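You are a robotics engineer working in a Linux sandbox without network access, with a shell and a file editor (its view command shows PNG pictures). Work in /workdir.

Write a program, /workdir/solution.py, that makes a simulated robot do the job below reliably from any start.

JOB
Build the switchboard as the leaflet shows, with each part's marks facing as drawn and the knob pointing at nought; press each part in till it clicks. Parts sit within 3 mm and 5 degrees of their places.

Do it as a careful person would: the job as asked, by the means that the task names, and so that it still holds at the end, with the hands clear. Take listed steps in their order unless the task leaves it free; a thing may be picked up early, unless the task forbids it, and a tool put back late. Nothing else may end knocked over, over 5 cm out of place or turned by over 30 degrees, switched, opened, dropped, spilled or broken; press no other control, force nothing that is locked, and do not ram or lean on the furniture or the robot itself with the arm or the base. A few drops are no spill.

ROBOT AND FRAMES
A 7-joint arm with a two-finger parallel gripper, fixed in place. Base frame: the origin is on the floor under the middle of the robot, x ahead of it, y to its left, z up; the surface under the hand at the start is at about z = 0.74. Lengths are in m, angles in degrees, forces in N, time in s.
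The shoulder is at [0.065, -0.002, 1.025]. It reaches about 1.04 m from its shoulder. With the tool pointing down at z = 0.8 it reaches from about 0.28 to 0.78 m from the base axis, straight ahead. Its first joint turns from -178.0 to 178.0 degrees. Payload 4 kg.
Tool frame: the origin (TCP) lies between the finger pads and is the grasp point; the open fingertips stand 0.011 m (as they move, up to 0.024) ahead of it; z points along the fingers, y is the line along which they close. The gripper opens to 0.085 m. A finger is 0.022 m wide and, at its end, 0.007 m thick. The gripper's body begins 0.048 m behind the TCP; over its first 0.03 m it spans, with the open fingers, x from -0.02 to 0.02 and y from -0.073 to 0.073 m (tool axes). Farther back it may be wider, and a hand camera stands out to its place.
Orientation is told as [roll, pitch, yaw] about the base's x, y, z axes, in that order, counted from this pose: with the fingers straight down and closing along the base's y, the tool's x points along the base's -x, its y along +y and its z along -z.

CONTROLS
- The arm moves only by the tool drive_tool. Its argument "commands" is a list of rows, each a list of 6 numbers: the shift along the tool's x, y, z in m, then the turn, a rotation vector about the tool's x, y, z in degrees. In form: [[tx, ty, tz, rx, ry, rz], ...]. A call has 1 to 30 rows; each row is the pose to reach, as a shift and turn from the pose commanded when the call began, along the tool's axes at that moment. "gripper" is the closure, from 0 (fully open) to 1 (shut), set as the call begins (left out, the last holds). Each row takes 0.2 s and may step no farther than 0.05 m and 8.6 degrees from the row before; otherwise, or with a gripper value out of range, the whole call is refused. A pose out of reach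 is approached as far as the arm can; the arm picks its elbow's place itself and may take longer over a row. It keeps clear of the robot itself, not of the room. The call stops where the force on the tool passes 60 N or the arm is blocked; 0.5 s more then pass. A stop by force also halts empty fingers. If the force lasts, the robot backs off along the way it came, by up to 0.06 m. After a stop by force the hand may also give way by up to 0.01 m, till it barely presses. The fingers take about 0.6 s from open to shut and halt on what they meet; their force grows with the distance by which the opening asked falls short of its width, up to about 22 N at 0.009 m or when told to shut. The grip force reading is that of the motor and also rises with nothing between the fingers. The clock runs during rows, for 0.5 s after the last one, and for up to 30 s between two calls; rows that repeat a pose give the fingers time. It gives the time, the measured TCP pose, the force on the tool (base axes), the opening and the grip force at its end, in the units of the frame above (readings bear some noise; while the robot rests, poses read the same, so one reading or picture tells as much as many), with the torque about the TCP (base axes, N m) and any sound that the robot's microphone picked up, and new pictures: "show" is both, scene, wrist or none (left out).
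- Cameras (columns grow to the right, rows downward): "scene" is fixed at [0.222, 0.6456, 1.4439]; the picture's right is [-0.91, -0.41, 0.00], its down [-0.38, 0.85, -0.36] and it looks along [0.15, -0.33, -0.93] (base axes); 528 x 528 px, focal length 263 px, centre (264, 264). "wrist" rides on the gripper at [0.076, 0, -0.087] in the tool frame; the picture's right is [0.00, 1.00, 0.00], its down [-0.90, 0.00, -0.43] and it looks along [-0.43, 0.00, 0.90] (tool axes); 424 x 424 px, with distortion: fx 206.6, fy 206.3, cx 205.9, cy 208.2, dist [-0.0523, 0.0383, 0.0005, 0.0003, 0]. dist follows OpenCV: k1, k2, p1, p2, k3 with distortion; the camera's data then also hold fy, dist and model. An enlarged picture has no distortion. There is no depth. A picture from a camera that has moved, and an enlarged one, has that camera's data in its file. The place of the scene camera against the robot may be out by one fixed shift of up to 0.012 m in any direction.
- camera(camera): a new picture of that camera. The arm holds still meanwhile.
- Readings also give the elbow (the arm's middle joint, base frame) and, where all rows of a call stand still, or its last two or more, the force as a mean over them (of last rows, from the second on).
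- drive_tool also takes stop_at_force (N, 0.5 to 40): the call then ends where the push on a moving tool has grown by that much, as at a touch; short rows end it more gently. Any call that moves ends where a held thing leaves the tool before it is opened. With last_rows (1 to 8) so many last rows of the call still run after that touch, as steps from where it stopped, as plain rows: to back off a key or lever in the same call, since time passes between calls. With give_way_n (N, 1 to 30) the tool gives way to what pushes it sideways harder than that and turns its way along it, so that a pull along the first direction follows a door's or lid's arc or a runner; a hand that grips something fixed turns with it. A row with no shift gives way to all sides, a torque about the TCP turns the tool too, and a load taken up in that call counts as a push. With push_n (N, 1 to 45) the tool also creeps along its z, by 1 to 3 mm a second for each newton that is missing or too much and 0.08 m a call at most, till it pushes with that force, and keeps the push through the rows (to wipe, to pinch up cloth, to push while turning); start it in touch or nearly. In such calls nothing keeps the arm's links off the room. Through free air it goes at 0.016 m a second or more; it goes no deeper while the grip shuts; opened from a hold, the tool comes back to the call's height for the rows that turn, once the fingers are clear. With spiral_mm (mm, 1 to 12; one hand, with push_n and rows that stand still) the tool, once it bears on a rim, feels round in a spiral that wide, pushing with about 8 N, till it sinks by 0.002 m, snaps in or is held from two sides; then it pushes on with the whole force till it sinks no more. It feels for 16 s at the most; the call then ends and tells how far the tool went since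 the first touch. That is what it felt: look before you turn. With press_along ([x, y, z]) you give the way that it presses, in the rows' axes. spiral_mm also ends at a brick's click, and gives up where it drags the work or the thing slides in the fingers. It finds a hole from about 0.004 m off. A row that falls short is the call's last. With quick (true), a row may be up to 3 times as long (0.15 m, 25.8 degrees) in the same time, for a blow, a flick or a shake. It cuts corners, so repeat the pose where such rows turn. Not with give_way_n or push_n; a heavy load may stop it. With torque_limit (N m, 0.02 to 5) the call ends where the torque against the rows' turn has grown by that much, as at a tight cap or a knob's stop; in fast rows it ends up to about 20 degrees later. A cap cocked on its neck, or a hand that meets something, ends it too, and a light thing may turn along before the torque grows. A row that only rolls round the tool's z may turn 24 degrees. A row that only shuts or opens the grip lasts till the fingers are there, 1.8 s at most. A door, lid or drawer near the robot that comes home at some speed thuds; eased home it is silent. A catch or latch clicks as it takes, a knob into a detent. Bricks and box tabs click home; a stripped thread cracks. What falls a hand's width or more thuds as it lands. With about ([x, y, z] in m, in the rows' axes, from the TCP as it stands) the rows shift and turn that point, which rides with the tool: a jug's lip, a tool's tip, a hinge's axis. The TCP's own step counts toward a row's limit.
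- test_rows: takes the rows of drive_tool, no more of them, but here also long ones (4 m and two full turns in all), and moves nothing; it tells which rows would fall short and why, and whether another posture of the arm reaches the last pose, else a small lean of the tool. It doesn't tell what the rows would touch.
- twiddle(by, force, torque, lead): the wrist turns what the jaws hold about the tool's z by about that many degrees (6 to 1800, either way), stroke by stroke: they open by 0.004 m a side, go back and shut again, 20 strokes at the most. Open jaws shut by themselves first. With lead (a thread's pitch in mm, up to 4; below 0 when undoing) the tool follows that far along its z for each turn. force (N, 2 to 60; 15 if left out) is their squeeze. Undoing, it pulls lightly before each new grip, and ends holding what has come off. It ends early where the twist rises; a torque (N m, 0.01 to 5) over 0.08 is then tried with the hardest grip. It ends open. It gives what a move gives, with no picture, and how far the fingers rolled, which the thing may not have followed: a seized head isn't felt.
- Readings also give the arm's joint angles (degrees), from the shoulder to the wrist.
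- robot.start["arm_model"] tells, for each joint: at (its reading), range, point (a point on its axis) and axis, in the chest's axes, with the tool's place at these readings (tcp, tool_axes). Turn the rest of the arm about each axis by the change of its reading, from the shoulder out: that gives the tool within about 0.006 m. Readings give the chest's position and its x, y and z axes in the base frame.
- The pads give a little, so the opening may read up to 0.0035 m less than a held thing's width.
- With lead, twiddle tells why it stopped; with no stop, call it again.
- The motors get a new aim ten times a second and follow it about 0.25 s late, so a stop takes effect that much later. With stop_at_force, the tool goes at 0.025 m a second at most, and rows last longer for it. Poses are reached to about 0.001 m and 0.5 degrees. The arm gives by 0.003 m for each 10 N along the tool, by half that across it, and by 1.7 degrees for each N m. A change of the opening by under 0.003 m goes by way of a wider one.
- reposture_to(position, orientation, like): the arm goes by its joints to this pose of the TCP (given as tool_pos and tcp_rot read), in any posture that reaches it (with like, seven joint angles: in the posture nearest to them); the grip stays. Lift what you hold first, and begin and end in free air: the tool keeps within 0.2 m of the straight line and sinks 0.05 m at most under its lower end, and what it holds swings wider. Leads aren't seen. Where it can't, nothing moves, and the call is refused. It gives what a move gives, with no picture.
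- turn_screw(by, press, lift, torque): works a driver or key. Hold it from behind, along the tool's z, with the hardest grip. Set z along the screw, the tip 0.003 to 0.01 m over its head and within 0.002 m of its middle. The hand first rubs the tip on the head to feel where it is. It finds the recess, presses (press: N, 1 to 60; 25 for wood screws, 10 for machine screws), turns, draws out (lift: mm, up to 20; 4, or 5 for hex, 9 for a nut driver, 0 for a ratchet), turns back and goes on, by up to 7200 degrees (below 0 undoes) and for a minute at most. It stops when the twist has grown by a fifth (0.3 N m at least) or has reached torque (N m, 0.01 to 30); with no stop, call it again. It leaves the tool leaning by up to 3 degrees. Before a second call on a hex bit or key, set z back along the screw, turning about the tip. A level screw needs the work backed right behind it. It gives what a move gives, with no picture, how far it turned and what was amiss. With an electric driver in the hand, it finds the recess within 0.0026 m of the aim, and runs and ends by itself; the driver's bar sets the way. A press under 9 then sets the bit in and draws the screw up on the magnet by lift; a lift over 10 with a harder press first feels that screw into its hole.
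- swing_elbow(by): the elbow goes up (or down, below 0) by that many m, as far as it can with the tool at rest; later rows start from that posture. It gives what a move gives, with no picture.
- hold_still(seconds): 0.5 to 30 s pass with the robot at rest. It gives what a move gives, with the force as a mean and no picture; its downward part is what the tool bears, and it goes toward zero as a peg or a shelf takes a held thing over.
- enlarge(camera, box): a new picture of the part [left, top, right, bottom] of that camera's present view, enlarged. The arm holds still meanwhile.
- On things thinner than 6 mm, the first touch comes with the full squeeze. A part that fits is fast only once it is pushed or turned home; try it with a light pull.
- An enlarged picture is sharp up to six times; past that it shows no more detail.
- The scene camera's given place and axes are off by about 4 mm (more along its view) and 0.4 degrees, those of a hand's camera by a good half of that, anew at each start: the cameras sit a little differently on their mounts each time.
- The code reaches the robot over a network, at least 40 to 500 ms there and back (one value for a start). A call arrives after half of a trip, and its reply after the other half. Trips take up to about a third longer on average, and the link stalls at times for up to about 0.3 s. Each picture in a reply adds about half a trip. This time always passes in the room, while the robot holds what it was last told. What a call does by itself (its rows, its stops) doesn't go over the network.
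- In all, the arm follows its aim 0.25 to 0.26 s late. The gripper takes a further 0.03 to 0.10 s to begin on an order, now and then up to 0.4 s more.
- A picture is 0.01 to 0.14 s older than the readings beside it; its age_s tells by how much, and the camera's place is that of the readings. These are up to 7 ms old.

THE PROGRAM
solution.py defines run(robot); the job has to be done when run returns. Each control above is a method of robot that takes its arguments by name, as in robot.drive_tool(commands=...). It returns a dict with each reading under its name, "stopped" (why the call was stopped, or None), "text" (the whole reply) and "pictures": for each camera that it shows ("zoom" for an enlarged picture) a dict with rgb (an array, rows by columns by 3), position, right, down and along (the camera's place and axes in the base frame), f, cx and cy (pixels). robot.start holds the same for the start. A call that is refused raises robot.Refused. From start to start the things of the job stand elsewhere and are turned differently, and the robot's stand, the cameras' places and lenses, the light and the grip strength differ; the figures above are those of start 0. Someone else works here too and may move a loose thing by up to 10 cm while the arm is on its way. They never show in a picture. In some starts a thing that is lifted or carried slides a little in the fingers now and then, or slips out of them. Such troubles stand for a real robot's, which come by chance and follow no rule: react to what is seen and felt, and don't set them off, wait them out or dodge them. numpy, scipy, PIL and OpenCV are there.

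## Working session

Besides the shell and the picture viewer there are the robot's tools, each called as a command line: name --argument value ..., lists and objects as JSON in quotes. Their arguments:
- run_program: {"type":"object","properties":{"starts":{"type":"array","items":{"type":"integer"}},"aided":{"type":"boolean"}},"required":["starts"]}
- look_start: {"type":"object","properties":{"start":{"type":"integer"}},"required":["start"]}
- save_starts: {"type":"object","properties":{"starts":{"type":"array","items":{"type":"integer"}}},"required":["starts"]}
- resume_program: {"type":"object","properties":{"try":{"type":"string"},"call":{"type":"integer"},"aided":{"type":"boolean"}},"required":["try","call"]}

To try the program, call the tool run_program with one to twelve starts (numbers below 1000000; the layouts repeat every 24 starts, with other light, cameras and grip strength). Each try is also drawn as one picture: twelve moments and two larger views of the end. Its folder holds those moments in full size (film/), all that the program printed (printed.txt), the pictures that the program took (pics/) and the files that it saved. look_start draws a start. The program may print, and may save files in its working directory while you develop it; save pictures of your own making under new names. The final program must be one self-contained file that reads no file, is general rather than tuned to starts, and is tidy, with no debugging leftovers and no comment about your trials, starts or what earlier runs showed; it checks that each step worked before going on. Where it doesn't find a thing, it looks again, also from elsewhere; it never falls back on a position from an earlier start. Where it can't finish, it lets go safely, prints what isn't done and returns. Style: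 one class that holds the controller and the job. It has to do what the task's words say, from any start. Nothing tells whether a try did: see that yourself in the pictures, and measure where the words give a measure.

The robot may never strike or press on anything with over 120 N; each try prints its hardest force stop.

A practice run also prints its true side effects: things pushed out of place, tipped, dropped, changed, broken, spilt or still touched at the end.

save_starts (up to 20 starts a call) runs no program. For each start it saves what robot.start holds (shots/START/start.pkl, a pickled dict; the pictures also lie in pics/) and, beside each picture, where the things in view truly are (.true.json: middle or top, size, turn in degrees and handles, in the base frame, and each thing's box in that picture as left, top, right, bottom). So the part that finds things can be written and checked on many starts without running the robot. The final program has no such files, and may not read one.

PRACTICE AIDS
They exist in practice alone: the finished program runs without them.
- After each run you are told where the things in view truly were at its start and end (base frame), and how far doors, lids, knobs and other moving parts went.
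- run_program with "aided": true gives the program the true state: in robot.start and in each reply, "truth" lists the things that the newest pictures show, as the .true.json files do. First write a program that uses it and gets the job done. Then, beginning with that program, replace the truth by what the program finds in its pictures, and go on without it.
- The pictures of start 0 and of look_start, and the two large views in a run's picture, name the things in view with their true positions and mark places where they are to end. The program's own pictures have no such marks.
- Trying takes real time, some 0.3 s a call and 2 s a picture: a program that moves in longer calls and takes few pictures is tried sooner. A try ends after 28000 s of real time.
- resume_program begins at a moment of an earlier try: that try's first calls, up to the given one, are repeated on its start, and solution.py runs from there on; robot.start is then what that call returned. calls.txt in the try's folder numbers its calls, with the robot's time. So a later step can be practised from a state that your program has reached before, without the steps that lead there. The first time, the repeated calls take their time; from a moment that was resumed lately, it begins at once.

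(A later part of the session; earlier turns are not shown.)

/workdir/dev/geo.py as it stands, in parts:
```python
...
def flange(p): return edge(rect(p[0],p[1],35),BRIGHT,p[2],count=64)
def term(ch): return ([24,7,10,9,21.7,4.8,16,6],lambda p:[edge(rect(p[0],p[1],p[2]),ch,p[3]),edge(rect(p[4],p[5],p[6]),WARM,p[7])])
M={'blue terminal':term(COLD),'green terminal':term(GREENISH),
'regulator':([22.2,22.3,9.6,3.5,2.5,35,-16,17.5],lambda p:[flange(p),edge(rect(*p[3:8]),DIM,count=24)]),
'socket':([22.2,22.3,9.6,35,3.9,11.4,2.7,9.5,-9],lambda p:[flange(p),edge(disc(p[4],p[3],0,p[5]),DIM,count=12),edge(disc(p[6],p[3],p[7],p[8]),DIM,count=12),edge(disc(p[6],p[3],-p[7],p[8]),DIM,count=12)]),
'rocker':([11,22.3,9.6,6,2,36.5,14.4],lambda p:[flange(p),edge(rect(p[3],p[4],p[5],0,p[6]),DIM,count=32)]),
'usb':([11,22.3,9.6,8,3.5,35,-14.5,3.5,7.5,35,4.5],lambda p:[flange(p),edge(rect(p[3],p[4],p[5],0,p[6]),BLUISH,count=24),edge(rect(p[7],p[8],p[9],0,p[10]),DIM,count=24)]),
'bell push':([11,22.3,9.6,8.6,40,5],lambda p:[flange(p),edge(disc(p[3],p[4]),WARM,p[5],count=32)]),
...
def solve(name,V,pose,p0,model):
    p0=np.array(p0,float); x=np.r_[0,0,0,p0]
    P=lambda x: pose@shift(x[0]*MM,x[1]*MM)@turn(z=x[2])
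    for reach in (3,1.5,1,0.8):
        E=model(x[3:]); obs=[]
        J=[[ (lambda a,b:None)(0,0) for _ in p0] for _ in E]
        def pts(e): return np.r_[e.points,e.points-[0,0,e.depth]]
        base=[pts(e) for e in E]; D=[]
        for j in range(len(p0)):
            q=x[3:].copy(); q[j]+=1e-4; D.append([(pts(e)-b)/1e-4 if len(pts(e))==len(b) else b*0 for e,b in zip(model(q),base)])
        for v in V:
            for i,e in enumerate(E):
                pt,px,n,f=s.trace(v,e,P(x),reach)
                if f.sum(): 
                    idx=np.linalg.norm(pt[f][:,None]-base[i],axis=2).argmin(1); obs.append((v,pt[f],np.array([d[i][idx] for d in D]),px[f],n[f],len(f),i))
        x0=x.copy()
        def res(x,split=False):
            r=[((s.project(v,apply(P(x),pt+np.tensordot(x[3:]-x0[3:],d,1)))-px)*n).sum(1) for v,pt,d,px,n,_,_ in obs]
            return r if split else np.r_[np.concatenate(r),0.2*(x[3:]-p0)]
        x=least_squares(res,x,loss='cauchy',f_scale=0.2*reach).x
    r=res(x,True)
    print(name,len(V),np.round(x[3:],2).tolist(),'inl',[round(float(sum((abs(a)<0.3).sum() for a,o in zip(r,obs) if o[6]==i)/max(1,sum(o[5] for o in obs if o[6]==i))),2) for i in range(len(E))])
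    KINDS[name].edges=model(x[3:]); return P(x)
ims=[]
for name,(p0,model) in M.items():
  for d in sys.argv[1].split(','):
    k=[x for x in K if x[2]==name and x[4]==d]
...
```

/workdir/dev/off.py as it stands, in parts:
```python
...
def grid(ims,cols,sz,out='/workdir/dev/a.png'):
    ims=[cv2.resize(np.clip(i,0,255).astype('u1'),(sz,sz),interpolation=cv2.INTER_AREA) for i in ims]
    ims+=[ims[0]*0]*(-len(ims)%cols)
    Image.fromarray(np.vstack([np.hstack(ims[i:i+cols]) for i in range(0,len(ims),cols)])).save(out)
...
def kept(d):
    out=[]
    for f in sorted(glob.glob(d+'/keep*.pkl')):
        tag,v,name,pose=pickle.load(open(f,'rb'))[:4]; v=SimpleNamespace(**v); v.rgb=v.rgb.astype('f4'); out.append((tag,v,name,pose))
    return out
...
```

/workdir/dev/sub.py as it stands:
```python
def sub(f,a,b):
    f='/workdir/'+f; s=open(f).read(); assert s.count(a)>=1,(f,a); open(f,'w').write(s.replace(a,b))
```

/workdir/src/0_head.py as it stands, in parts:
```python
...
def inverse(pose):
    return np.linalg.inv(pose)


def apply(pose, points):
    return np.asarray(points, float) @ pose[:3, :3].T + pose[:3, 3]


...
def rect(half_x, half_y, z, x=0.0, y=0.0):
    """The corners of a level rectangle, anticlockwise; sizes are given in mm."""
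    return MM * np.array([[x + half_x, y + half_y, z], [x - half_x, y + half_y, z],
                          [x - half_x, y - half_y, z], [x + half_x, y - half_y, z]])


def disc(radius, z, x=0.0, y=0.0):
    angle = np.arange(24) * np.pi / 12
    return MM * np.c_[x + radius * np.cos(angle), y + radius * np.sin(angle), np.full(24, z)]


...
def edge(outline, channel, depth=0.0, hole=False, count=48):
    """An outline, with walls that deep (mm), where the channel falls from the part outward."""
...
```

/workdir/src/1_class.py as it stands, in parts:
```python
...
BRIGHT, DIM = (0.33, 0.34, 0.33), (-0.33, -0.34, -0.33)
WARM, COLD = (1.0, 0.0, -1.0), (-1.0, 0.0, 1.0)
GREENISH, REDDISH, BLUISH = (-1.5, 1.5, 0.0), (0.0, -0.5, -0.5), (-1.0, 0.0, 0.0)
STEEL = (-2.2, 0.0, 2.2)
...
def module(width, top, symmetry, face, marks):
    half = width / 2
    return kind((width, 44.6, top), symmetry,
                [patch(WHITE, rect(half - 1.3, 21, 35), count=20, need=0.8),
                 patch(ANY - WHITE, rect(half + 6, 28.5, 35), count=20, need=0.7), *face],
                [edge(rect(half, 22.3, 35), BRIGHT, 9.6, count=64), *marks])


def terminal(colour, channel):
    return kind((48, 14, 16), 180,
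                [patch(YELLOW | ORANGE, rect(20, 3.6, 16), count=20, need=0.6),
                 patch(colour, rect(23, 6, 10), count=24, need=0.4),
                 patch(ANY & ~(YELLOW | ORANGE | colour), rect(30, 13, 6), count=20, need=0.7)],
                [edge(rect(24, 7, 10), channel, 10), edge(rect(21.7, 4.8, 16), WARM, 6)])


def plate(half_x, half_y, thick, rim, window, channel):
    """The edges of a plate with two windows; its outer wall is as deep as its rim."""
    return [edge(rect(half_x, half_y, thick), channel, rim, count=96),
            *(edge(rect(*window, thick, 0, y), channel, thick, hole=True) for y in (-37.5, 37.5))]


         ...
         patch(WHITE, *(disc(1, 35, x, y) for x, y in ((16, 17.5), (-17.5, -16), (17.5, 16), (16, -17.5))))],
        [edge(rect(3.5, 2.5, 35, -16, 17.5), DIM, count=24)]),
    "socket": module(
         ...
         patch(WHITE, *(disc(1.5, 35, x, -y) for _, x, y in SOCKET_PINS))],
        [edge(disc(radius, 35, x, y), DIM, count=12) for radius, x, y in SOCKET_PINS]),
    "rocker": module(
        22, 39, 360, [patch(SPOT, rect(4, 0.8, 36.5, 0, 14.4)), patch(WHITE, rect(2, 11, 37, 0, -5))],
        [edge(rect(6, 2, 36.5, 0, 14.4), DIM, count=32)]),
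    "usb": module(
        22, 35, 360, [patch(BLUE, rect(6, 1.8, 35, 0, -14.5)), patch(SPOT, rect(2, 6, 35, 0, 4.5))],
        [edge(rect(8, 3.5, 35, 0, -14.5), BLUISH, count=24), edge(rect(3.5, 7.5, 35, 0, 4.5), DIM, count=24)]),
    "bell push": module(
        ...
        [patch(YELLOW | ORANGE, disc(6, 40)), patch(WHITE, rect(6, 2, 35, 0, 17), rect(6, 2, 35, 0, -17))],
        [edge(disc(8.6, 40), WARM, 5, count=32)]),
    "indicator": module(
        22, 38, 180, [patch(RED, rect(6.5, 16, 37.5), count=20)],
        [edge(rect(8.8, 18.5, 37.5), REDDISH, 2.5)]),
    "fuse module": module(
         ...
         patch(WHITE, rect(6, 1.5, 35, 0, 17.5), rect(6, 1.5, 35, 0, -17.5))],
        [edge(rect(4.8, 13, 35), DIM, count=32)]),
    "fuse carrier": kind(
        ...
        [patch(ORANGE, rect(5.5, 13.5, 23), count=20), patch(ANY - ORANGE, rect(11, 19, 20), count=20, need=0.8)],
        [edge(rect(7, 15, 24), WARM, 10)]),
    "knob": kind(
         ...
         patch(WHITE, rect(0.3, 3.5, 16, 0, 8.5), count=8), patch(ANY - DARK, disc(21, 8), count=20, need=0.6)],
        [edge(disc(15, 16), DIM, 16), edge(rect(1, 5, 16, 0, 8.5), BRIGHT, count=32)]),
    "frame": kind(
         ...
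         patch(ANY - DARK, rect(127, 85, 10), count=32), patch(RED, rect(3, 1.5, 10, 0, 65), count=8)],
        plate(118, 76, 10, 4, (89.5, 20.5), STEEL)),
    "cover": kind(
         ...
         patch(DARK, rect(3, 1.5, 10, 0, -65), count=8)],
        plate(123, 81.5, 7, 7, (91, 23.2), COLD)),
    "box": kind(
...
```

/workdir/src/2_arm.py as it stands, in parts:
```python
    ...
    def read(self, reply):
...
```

View /workdir/dev/a.png

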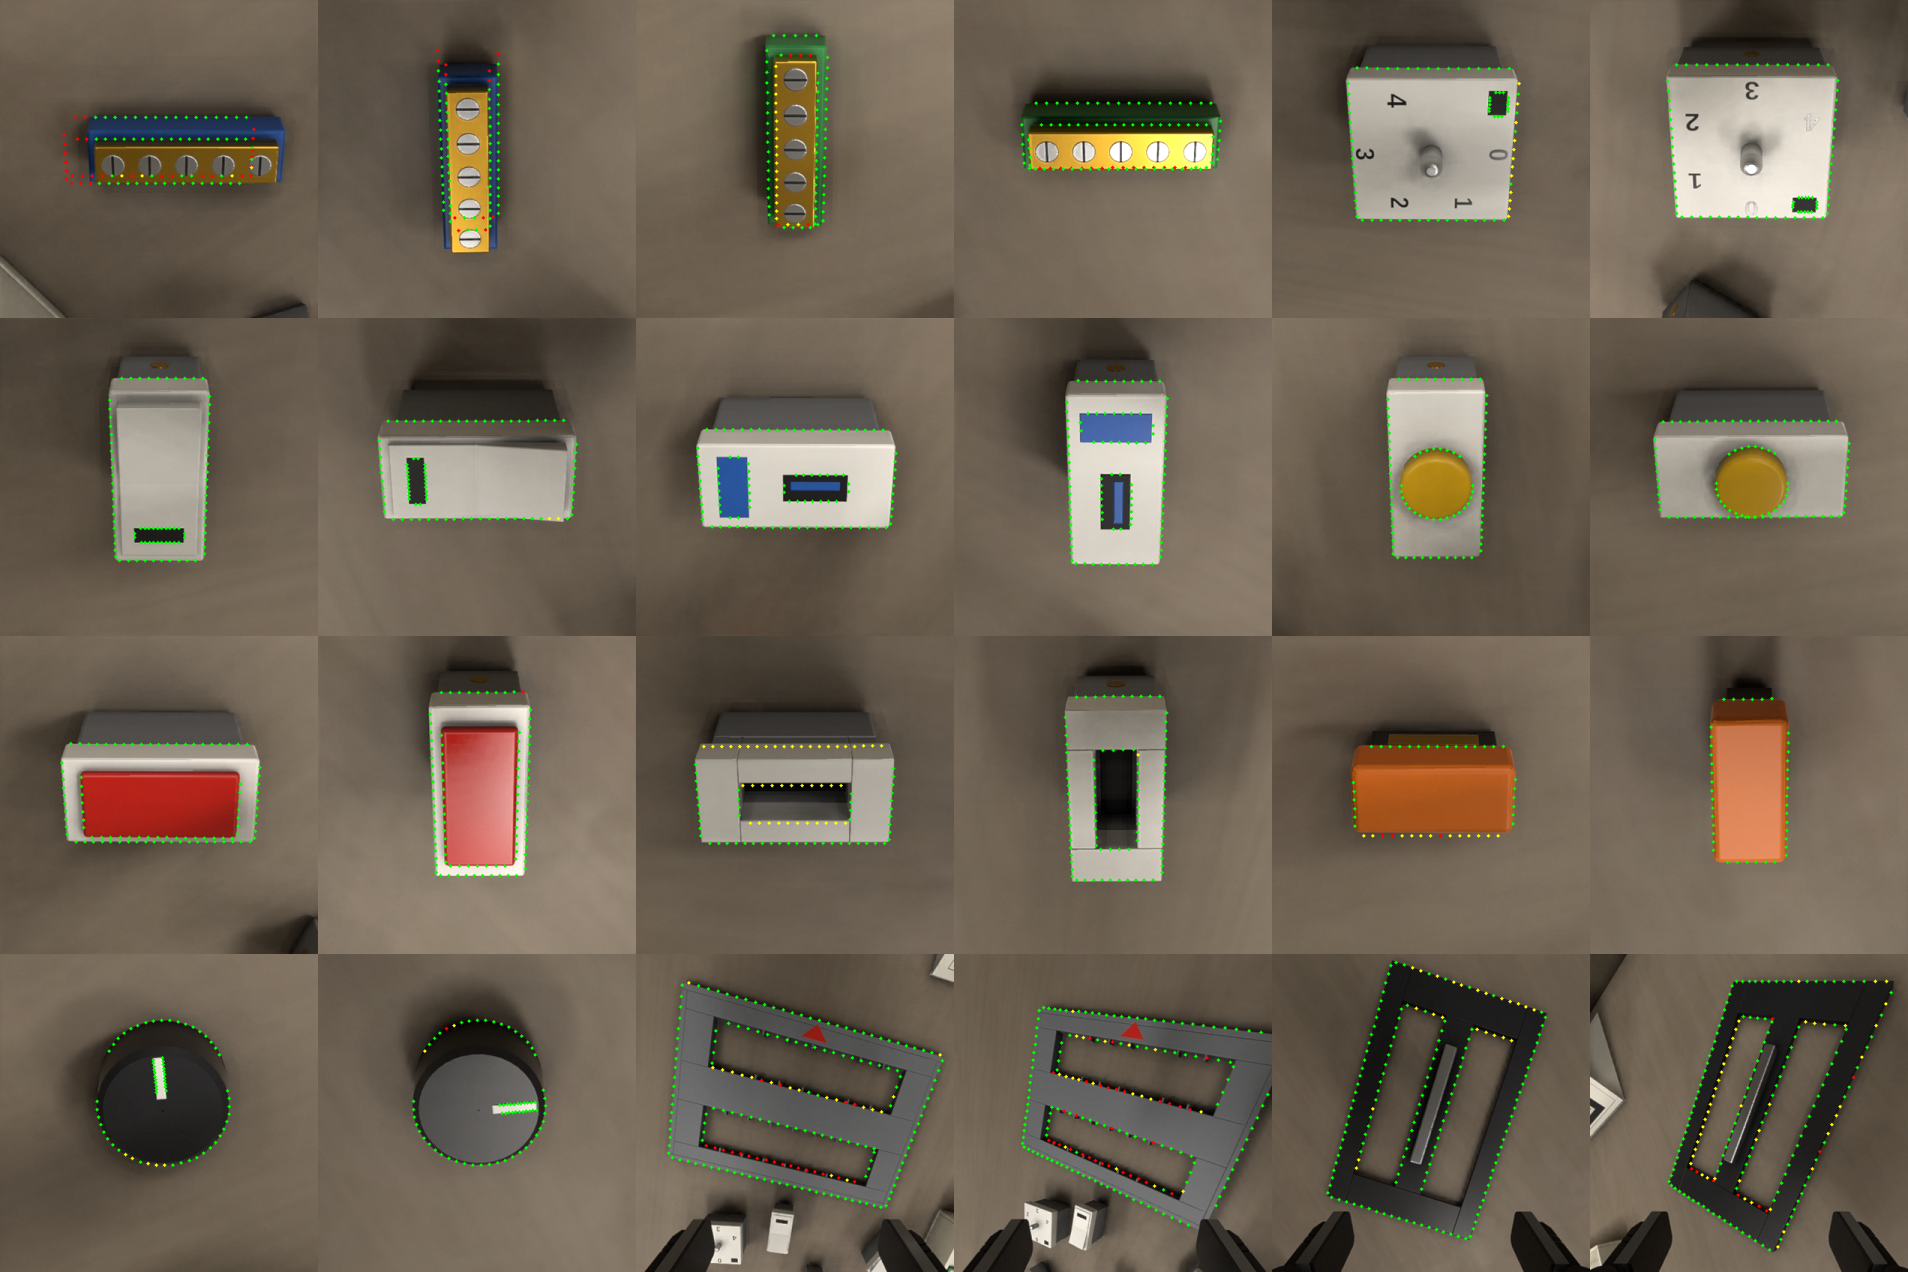

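```bash
cd /workdir && python3 - <<'E'
exec(open('dev/sub.py').read())
f='src/1_class.py'
sub(f,'[edge(rect(half, 22.3, 35), BRIGHT, 9.6, count=64), *marks]','[edge(rect(half, 22.4, 35), BRIGHT, 8.2, count=64), *marks]')
sub(f,'''[edge(rect(24, 7, 10), channel, 10), edge(rect(21.7, 4.8, 16), WARM, 6)])''','''[edge(rect(24, 7, 11), channel, 8), edge(rect(21.8, 4.8, 16.3), WARM, 5),
                 *(edge(disc(3.4, 16.8, 8.8 * screw), COLD, count=8) for screw in range(-2, 3))])''')
sub(f,'edge(rect(3.5, 2.5, 35, -16, 17.5), DIM','edge(rect(3.5, 2.5, 35.6, -15.5, 17.4), DIM')
sub(f,'edge(disc(radius, 35, x, y), DIM','edge(disc(radius, 35.5, x, y), DIM')
sub(f,'edge(rect(6, 2, 36.5, 0, 14.4), DIM','edge(rect(6, 2, 36.4, 0, 14.1), DIM')
sub(f,'[edge(rect(8, 3.5, 35, 0, -14.5), BLUISH, count=24), edge(rect(3.5, 7.5, 35, 0, 4.5), DIM, count=24)]','[edge(rect(8, 3.5, 35.6, 0, -14.5), BLUISH, count=24),\n         edge(rect(3.5, 7.5, 35.5, 0, 4.5), DIM, count=24)]')
sub(f,'edge(disc(8.6, 40), WARM, 5,','edge(disc(8.35, 39.4), WARM, 4.1,')
sub(f,'edge(rect(8.8, 18.5, 37.5), REDDISH, 2.5)','edge(rect(8.45, 17.95, 37.1), REDDISH, 2.5)')
sub(f,'edge(rect(4.8, 13, 35), DIM','edge(rect(4.9, 13, 35.2), DIM')
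sub(f,'edge(rect(7, 15, 24), WARM, 10)','edge(rect(6.9, 14.7, 24.6), WARM, 9.8)')
sub(f,'[edge(disc(15, 16), DIM, 16), edge(rect(1, 5, 16, 0, 8.5), BRIGHT, count=32)]','[edge(disc(14.55, 15.5), DIM, 16.3), edge(rect(1, 5, 17.2, 0, 8.5), BRIGHT, count=32)]')
sub(f,'plate(118, 76, 10, 4, (89.5, 20.5), STEEL)','plate(118.2, 76.2, 9.6, 4, (89.3, 20.2), STEEL)')
sub(f,'plate(123, 81.5, 7, 7, (91, 23.2), COLD)','plate(122.7, 81.1, 7.3, 7, (90.7, 23.3), COLD)')
sub('dev/geo.py','def term(ch): return ([24,7,10,9,21.7,4.8,16,6],lambda p:[edge(rect(p[0],p[1],p[2]),ch,p[3]),edge(rect(p[4],p[5],p[6]),WARM,p[7])])','def term(ch): return ([24,7,11,8,21.8,4.8,16.3,5,3.4,16.8,8.8],lambda p:[edge(rect(p[0],p[1],p[2]),ch,p[3]),edge(rect(p[4],p[5],p[6]),WARM,p[7]),*(edge(disc(p[8],p[9],p[10]*k),COLD,count=8) for k in range(-2,3))])')
sub('dev/geo.py','for reach in (3,1.5,1,0.8)','for reach in (7,4,3,1.5,1,0.8)')
sub('dev/geo.py','for name,(p0,model) in M.items():','for name,(p0,model) in M.items():\n  if len(sys.argv)>2 and name not in sys.argv[2:]: continue')
E
python3 dev/geo.py 018_start11 "blue terminal" "green terminal"; python3 - <<'E'
exec(open('dev/off.py').read())
K=kept('runs/018_start11'); ims=[]
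for n in ('bell push','indicator','fuse module','fuse carrier','rocker'):
    k=[x for x in K if x[2]==n][:-1]; print(n,[np.round(apply(inverse(x[3]),x[1].pose[:3,3])[:2],2).tolist() for x in k])
    ims+=[x[1].rgb[40:300,82:342]*1.8 for x in k]+[k[0][1].rgb*0]*(4-len(k))
grid(ims,8,200)
E
```

```text
blue terminal 5 [24.23, 7.14, 7.98, 4.82, 22.01, 4.95, 15.8, 4.13, 2.82, 16.44, 8.8] inl [0.72, 0.92, 0.9, 0.9, 0.9, 0.9, 0.9]
green terminal 4 [24.01, 7.03, 11.24, 8.01, 21.76, 4.78, 16.38, 4.9, 2.77, 16.79, 8.78] inl [0.77, 0.88, 0.97, 0.97, 0.97, 0.94, 0.94]
bell push [[0.0, 0.07], [-0.07, 0.0], [0.0, -0.07], [0.07, 0.0]]
indicator [[-0.07, 0.0], [0.0, -0.07], [0.07, 0.0]]
fuse module [[-0.07, 0.0], [0.0, -0.07], [0.07, -0.0]]
fuse carrier [[-0.07, 0.0], [0.0, -0.07], [0.07, -0.0]]
rocker [[-0.0, -0.07], [0.07, -0.0], [-0.0, 0.07], [-0.07, 0.0]]
```

View /workdir/dev/a.png

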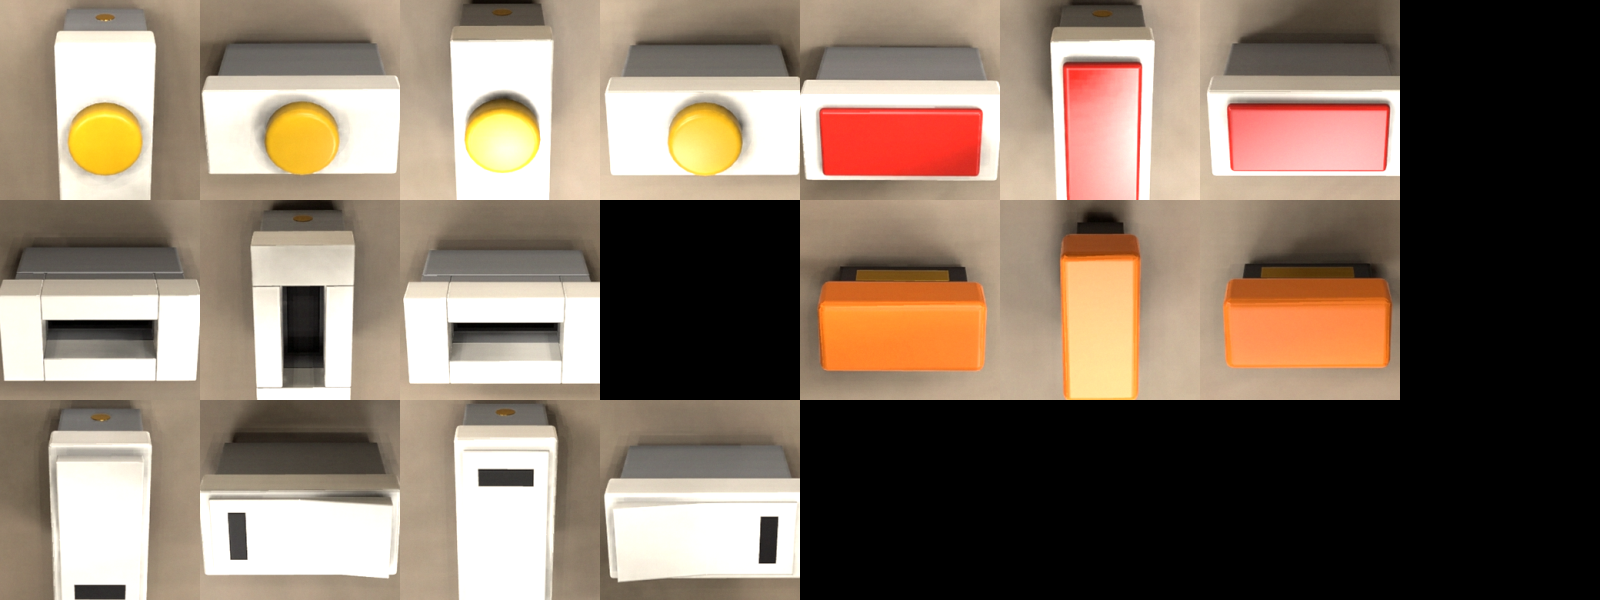

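```bash
cd /workdir && wc -l src/*.py && cat src/0_head.py src/1_class.py
```

```text
   91 src/0_head.py
  178 src/1_class.py
  151 src/2_arm.py
  154 src/3_cam.py
   73 src/4_fit.py
   88 src/5_find.py
  114 src/6_plan.py
  148 src/7_job.py
  997 total
"""Builds the switchboard of the leaflet: terminals, grid frame, modules, carrier, knob, cover.

Poses are 4x4 matrices in the base frame.  A part's own frame has its origin in the middle of
its foot, z up and y toward the edge that the leaflet draws at the top.
"""
from types import SimpleNamespace

import cv2
import numpy as np
from scipy.ndimage import map_coordinates
from scipy.optimize import least_squares
from scipy.spatial.transform import Rotation

MM = 0.001
TOOL_DOWN = np.diag([-1.0, 1.0, -1.0, 1.0])


def shift(x=0.0, y=0.0, z=0.0):
    pose = np.eye(4)
    pose[:3, 3] = x, y, z
    return pose


def turn(x=0.0, y=0.0, z=0.0):
    """The turn by a rotation vector in degrees."""
    pose = np.eye(4)
    pose[:3, :3] = cv2.Rodrigues(np.radians([x, y, z]))[0]
    return pose


def as_row(pose):
    """A pose as its shift and its rotation vector in degrees."""
    return np.r_[pose[:3, 3], Rotation.from_matrix(pose[:3, :3]).as_rotvec(degrees=True)]


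def from_row(row):
    return shift(*row[:3]) @ turn(*row[3:])


def inverse(pose):
    return np.linalg.inv(pose)


def apply(pose, points):
    return np.asarray(points, float) @ pose[:3, :3].T + pose[:3, 3]


def yaw_of(pose):
    return np.degrees(np.arctan2(pose[1, 0], pose[0, 0]))


def wrap(angle, period=360.0):
    return (angle + period / 2) % period - period / 2


def rect(half_x, half_y, z, x=0.0, y=0.0):
    """The corners of a level rectangle, anticlockwise; sizes are given in mm."""
    return MM * np.array([[x + half_x, y + half_y, z], [x - half_x, y + half_y, z],
                          [x - half_x, y - half_y, z], [x + half_x, y - half_y, z]])


def disc(radius, z, x=0.0, y=0.0):
    angle = np.arange(24) * np.pi / 12
    return MM * np.c_[x + radius * np.cos(angle), y + radius * np.sin(angle), np.full(24, z)]


def spread(outline, count):
    """Points spaced evenly round an outline, and the number of the side that each is on."""
    closed = np.vstack([outline, outline[:1]])
    run = np.r_[0, np.cumsum(np.linalg.norm(np.diff(closed, axis=0), axis=1))]
    at = (np.arange(count) + 0.5) / count * run[-1]
    return np.transpose([np.interp(at, run, axis) for axis in closed.T]), np.searchsorted(run, at) - 1


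def patch(colours, *outlines, count=12, need=1.0):
    """Points of a part, of which a share is needed to show one of these colours."""
    points = np.vstack([spread(outline, count // len(outlines))[0] for outline in outlines])
    return colours, points.astype(np.float32), need


def edge(outline, channel, depth=0.0, hole=False, count=48):
    """An outline, with walls that deep (mm), where the channel falls from the part outward."""
    points, side = spread(outline, count)
    along = (np.roll(outline, -1, axis=0) - outline)[side]
    along /= np.linalg.norm(along, axis=1, keepdims=True)
    keep = np.linalg.norm(points[:, None] - outline, axis=2).min(axis=1) > (len(outline) == 4) * MM
    outward = np.cross(along, [0, 0, -1 if hole else 1])
    return SimpleNamespace(points=points[keep], along=along[keep], outward=outward[keep],
                           channel=np.array(channel), depth=depth * MM)


# Colour labels, as bits; SPOT (a dark print on a bright face) and TINGE (faintly blue) come on
# top of the others.  Then the mixes of red, green and blue in which edges are sought.
TABLE, WHITE, DARK, RED, ORANGE, YELLOW, GREEN, BLUE, BEIGE, SPOT, TINGE = (1 << i for i in range(11))
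ANY = SPOT - 1
TABLE_TINT = np.array([1.12, 1.0, 0.85])
BRIGHT, DIM = (0.33, 0.34, 0.33), (-0.33, -0.34, -0.33)
WARM, COLD = (1.0, 0.0, -1.0), (-1.0, 0.0, 1.0)
GREENISH, REDDISH, BLUISH = (-1.5, 1.5, 0.0), (0.0, -0.5, -0.5), (-1.0, 0.0, 0.0)
STEEL = (-2.2, 0.0, 2.2)


def kind(size, symmetry, patches, edges):
    """A kind of part: its size in mm, the turn that leaves it alike and how it looks."""
    return SimpleNamespace(size=MM * np.array(size), symmetry=symmetry, patches=patches, edges=edges)


def module(width, top, symmetry, face, marks):
    half = width / 2
    return kind((width, 44.6, top), symmetry,
                [patch(WHITE, rect(half - 1.3, 21, 35), count=20, need=0.8),
                 patch(ANY - WHITE, rect(half + 6, 28.5, 35), count=20, need=0.7), *face],
                [edge(rect(half, 22.4, 35), BRIGHT, 8.2, count=64), *marks])


def terminal(colour, channel):
    return kind((48, 14, 16), 180,
                [patch(YELLOW | ORANGE, rect(20, 3.6, 16), count=20, need=0.6),
                 patch(colour, rect(23, 6, 10), count=24, need=0.4),
                 patch(ANY & ~(YELLOW | ORANGE | colour), rect(30, 13, 6), count=20, need=0.7)],
                [edge(rect(24, 7, 11), channel, 8), edge(rect(21.8, 4.8, 16.3), WARM, 5),
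                 *(edge(disc(3.4, 16.8, 8.8 * screw), COLD, count=8) for screw in range(-2, 3))])


def plate(half_x, half_y, thick, rim, window, channel):
    """The edges of a plate with two windows; its outer wall is as deep as its rim."""
    return [edge(rect(half_x, half_y, thick), channel, rim, count=96),
            *(edge(rect(*window, thick, 0, y), channel, thick, hole=True) for y in (-37.5, 37.5))]


SOCKET_PINS = ((3.9, 0, 11.4), (2.7, -9.5, -9), (2.7, 9.5, -9))
KINDS = {
    "blue terminal": terminal(BLUE | TINGE, COLD),
    "green terminal": terminal(GREEN, GREENISH),
    "regulator": module(
        44.4, 44, 360,
        [patch(SPOT, rect(1.8, 1, 35, -16, 17.5)), patch(WHITE, disc(12, 35)),
         patch(WHITE, *(disc(1, 35, x, y) for x, y in ((16, 17.5), (-17.5, -16), (17.5, 16), (16, -17.5))))],
        [edge(rect(3.5, 2.5, 35.6, -15.5, 17.4), DIM, count=24)]),
    "socket": module(
        44.4, 35, 360,
        [*(patch(SPOT, disc(1.2, 35, x, y), count=6) for _, x, y in SOCKET_PINS),
         patch(WHITE, *(disc(1.5, 35, x, -y) for _, x, y in SOCKET_PINS))],
        [edge(disc(radius, 35.5, x, y), DIM, count=12) for radius, x, y in SOCKET_PINS]),
    "rocker": module(
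        22, 39, 360, [patch(SPOT, rect(4, 0.8, 36.5, 0, 14.4)), patch(WHITE, rect(2, 11, 37, 0, -5))],
        [edge(rect(6, 2, 36.4, 0, 14.1), DIM, count=32)]),
    "usb": module(
        22, 35, 360, [patch(BLUE, rect(6, 1.8, 35, 0, -14.5)), patch(SPOT, rect(2, 6, 35, 0, 4.5))],
        [edge(rect(8, 3.5, 35.6, 0, -14.5), BLUISH, count=24),
         edge(rect(3.5, 7.5, 35.5, 0, 4.5), DIM, count=24)]),
    "bell push": module(
        22, 40, 180,
        [patch(YELLOW | ORANGE, disc(6, 40)), patch(WHITE, rect(6, 2, 35, 0, 17), rect(6, 2, 35, 0, -17))],
        [edge(disc(8.35, 39.4), WARM, 4.1, count=32)]),
    "indicator": module(
        22, 38, 180, [patch(RED, rect(6.5, 16, 37.5), count=20)],
        [edge(rect(8.45, 17.95, 37.1), REDDISH, 2.5)]),
    "fuse module": module(
        22, 35, 180,
        [patch(SPOT, rect(2.5, 11, 35), count=20, need=0.8),
         patch(WHITE, rect(6, 1.5, 35, 0, 17.5), rect(6, 1.5, 35, 0, -17.5))],
        [edge(rect(4.9, 13, 35.2), DIM, count=32)]),
    "fuse carrier": kind(
        (14, 30, 24), 180,
        [patch(ORANGE, rect(5.5, 13.5, 23), count=20), patch(ANY - ORANGE, rect(11, 19, 20), count=20, need=0.8)],
        [edge(rect(6.9, 14.7, 24.6), WARM, 9.8)]),
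    "knob": kind(
        (30, 30, 16), 360,
        [patch(DARK, disc(13, 16), count=20, need=0.9), patch(DARK, rect(6, 3, 16, 0, -5)),
         patch(WHITE, rect(0.3, 3.5, 16, 0, 8.5), count=8), patch(ANY - DARK, disc(21, 8), count=20, need=0.6)],
        [edge(disc(14.55, 15.5), DIM, 16.3), edge(rect(1, 5, 17.2, 0, 8.5), BRIGHT, count=32)]),
    "frame": kind(
        (236, 152, 10), 360,
        [patch(DARK, rect(111, 70, 10), count=32), patch(DARK, rect(85, 10, 10), count=16),
         patch(ANY - DARK, rect(78, 10, 10, 0, 37.5), rect(78, 10, 10, 0, -37.5), count=32, need=0.7),
         patch(ANY - DARK, rect(127, 85, 10), count=32), patch(RED, rect(3, 1.5, 10, 0, 65), count=8)],
        plate(118.2, 76.2, 9.6, 4, (89.3, 20.2), STEEL)),
    "cover": kind(
        (246, 163, 17), 180,
        [patch(DARK, rect(115, 74, 7), count=32), patch(DARK, rect(82, 11, 7), count=16, need=0.6),
         patch(ANY - DARK, rect(80, 13, 7, 0, 37.5), rect(80, 13, 7, 0, -37.5), count=32),
         patch(ANY - DARK, rect(132, 90, 7), count=32), patch(DARK, rect(3, 1.5, 10, 0, 65), count=8),
         patch(DARK, rect(3, 1.5, 10, 0, -65), count=8)],
        plate(122.7, 81.1, 7.3, 7, (90.7, 23.3), COLD)),
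    "box": kind(
        (236, 152, 45), 360,
        [patch(WHITE | BEIGE, rect(116, 74, 45), count=32, need=0.6),
         patch(WHITE | BEIGE, rect(90, 30, 4), count=16, need=0.7),
         patch(TABLE, rect(128, 86, 40), count=32, need=0.7),
         patch(GREEN | SPOT | DARK, rect(26, 9, 7, -50), count=20, need=0.4),
         patch(BLUE | SPOT | DARK, rect(26, 9, 7, 50), count=20, need=0.4)],
        [edge(rect(118, 76, 44.8), BRIGHT, np.inf, count=96),
         *(edge(rect(27.4, 10.35, 7.7, x), BLUISH, 3.7) for x in (-50, 50))]),
}


def grip(width, low, top, x=0.0, y=0.0, across=0.0, tilt=None):
    """A way to pinch a part at (x, y), from its low to its top height (mm), along its y turned by
    "across".  With a tilt it serves to press the part in, leaning by that much at the most."""
    return SimpleNamespace(width=width * MM, low=low * MM, top=top * MM, tilt=tilt,
                           place=shift(x * MM, y * MM) @ turn(z=across))


def end_bar_grips(width, middle, thick):
    return [grip(width, 1.2, thick, x, y, 90) for x in (-middle, middle) for y in (-37.5, 37.5)]


GRIPS = {name: [grip(44.6, 28, 35, tilt=16), grip(part.size[0] / MM, 22, 35, across=90), grip(44.6, 22, 35)]
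         for name, part in KINDS.items()}
GRIPS["blue terminal"] = GRIPS["green terminal"] = [
    grip(14, 4.8, 10, tilt=12), grip(48, 4.8, 10, across=90, tilt=8),
    grip(14, 1.5, 10), grip(48, 1.5, 10, across=90)]
GRIPS["fuse carrier"] = [grip(30, 15.5, 24, tilt=16), grip(30, 12, 24), grip(14, 12, 24, across=90)]
GRIPS["knob"] = [*(grip(30, 6, 16, across=angle, tilt=16) for angle in range(0, 180, 30)),
                 *(grip(30, 2, 16, across=angle) for angle in range(0, 180, 30))]
GRIPS["frame"] = [grip(42, 1.2, 10, tilt=24), *end_bar_grips(28.5, 103.75, 10)]
GRIPS["cover"] = [*(grip(12, 11, 17, x, tilt=12) for x in (0, -20, 20)), grip(12, 8, 17),
                  *end_bar_grips(32, 107, 7)]

# The leaflet's steps: each part with the place of its foot on the board and the height from which
# it is lowered there (mm).  The board's x runs from the green seat to the blue one.
SLOT, UPPER, LOWER, SEATED = 22.5, 37.5, -37.5, 23.6
STEPS = [
    ("blue terminal", (50, 0, 4), 14), ("green terminal", (-50, 0, 4), 14),
    ("frame", (0, 0, 39), 54),
    *((name, (slot * SLOT, row, SEATED), 68) for name, slot, row in (
        ("regulator", 1, UPPER), ("socket", -3, UPPER), ("socket", 3, LOWER),
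        ("rocker", -1.5, UPPER), ("rocker", -0.5, UPPER), ("rocker", 2.5, UPPER), ("rocker", 3.5, UPPER),
        ("rocker", 1.5, LOWER), ("usb", 0.5, LOWER), ("usb", -0.5, LOWER),
        ("bell push", -1.5, LOWER), ("indicator", -2.5, LOWER), ("fuse module", -3.5, LOWER))),
    ("fuse carrier", (-3.5 * SLOT, LOWER, SEATED + 21), 68), ("knob", (SLOT, UPPER, SEATED + 35), 76),
    ("cover", (0, 0, 49), 82)]

# The gripper's reach ahead of the TCP by its opening, its closure by its opening, and a finger as
# blocks: from and to (behind its tip), half its width and its thickness.
TIP = (MM * np.array([21, 34, 47, 60, 85]), MM * np.array([24, 23, 21.4, 19, 11]))
CLOSURE = (MM * np.array([0, 21.4, 34.4, 47.3, 60.4, 85.3]), (1, 0.75, 0.6, 0.45, 0.3, 0))
FINGER = MM * np.array([[0, 18, 11, 7.5], [18, 38, 11, 15], [38, 62, 20, 30]])

ELBOW = (18, 141)
JOINT_ROOM = np.array([170, 120, 120, 145, 150, 112, 165])
SIGHT = np.radians(8)

# Heights over the table: of the fingertips on their way and before a grasp, and of a carried part.
TRAVEL, POISED, CARRIED = 0.125, 0.052, 0.085

# Where the camera looks, on the board's axes, to see all of the table.
SURVEY = ((-0.14, -0.24), (-0.42, -0.24), (-0.48, 0), (-0.42, 0.22), (-0.22, 0), (-0.14, 0.2),
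          (0.14, 0.2), (0.22, 0), (0.42, 0.22), (0.48, 0), (0.42, -0.24), (0.14, -0.24))


class Stuck(Exception):
    """The job cannot go on."""


class Switchboard:
    def __init__(self, robot):
        self.robot = robot
        self.sounds = []
        self.read(robot.start)
        self.aim = self.tool
        self.load_arm_model(robot.start)
        self.mount = inverse(self.tool) @ self.camera_pose(robot.start["pictures"]["wrist"])
        self.mount_error = np.eye(4)
        self.table_colour = None
        self.table = 0.74
        self.board = None
        self.loose = []
```

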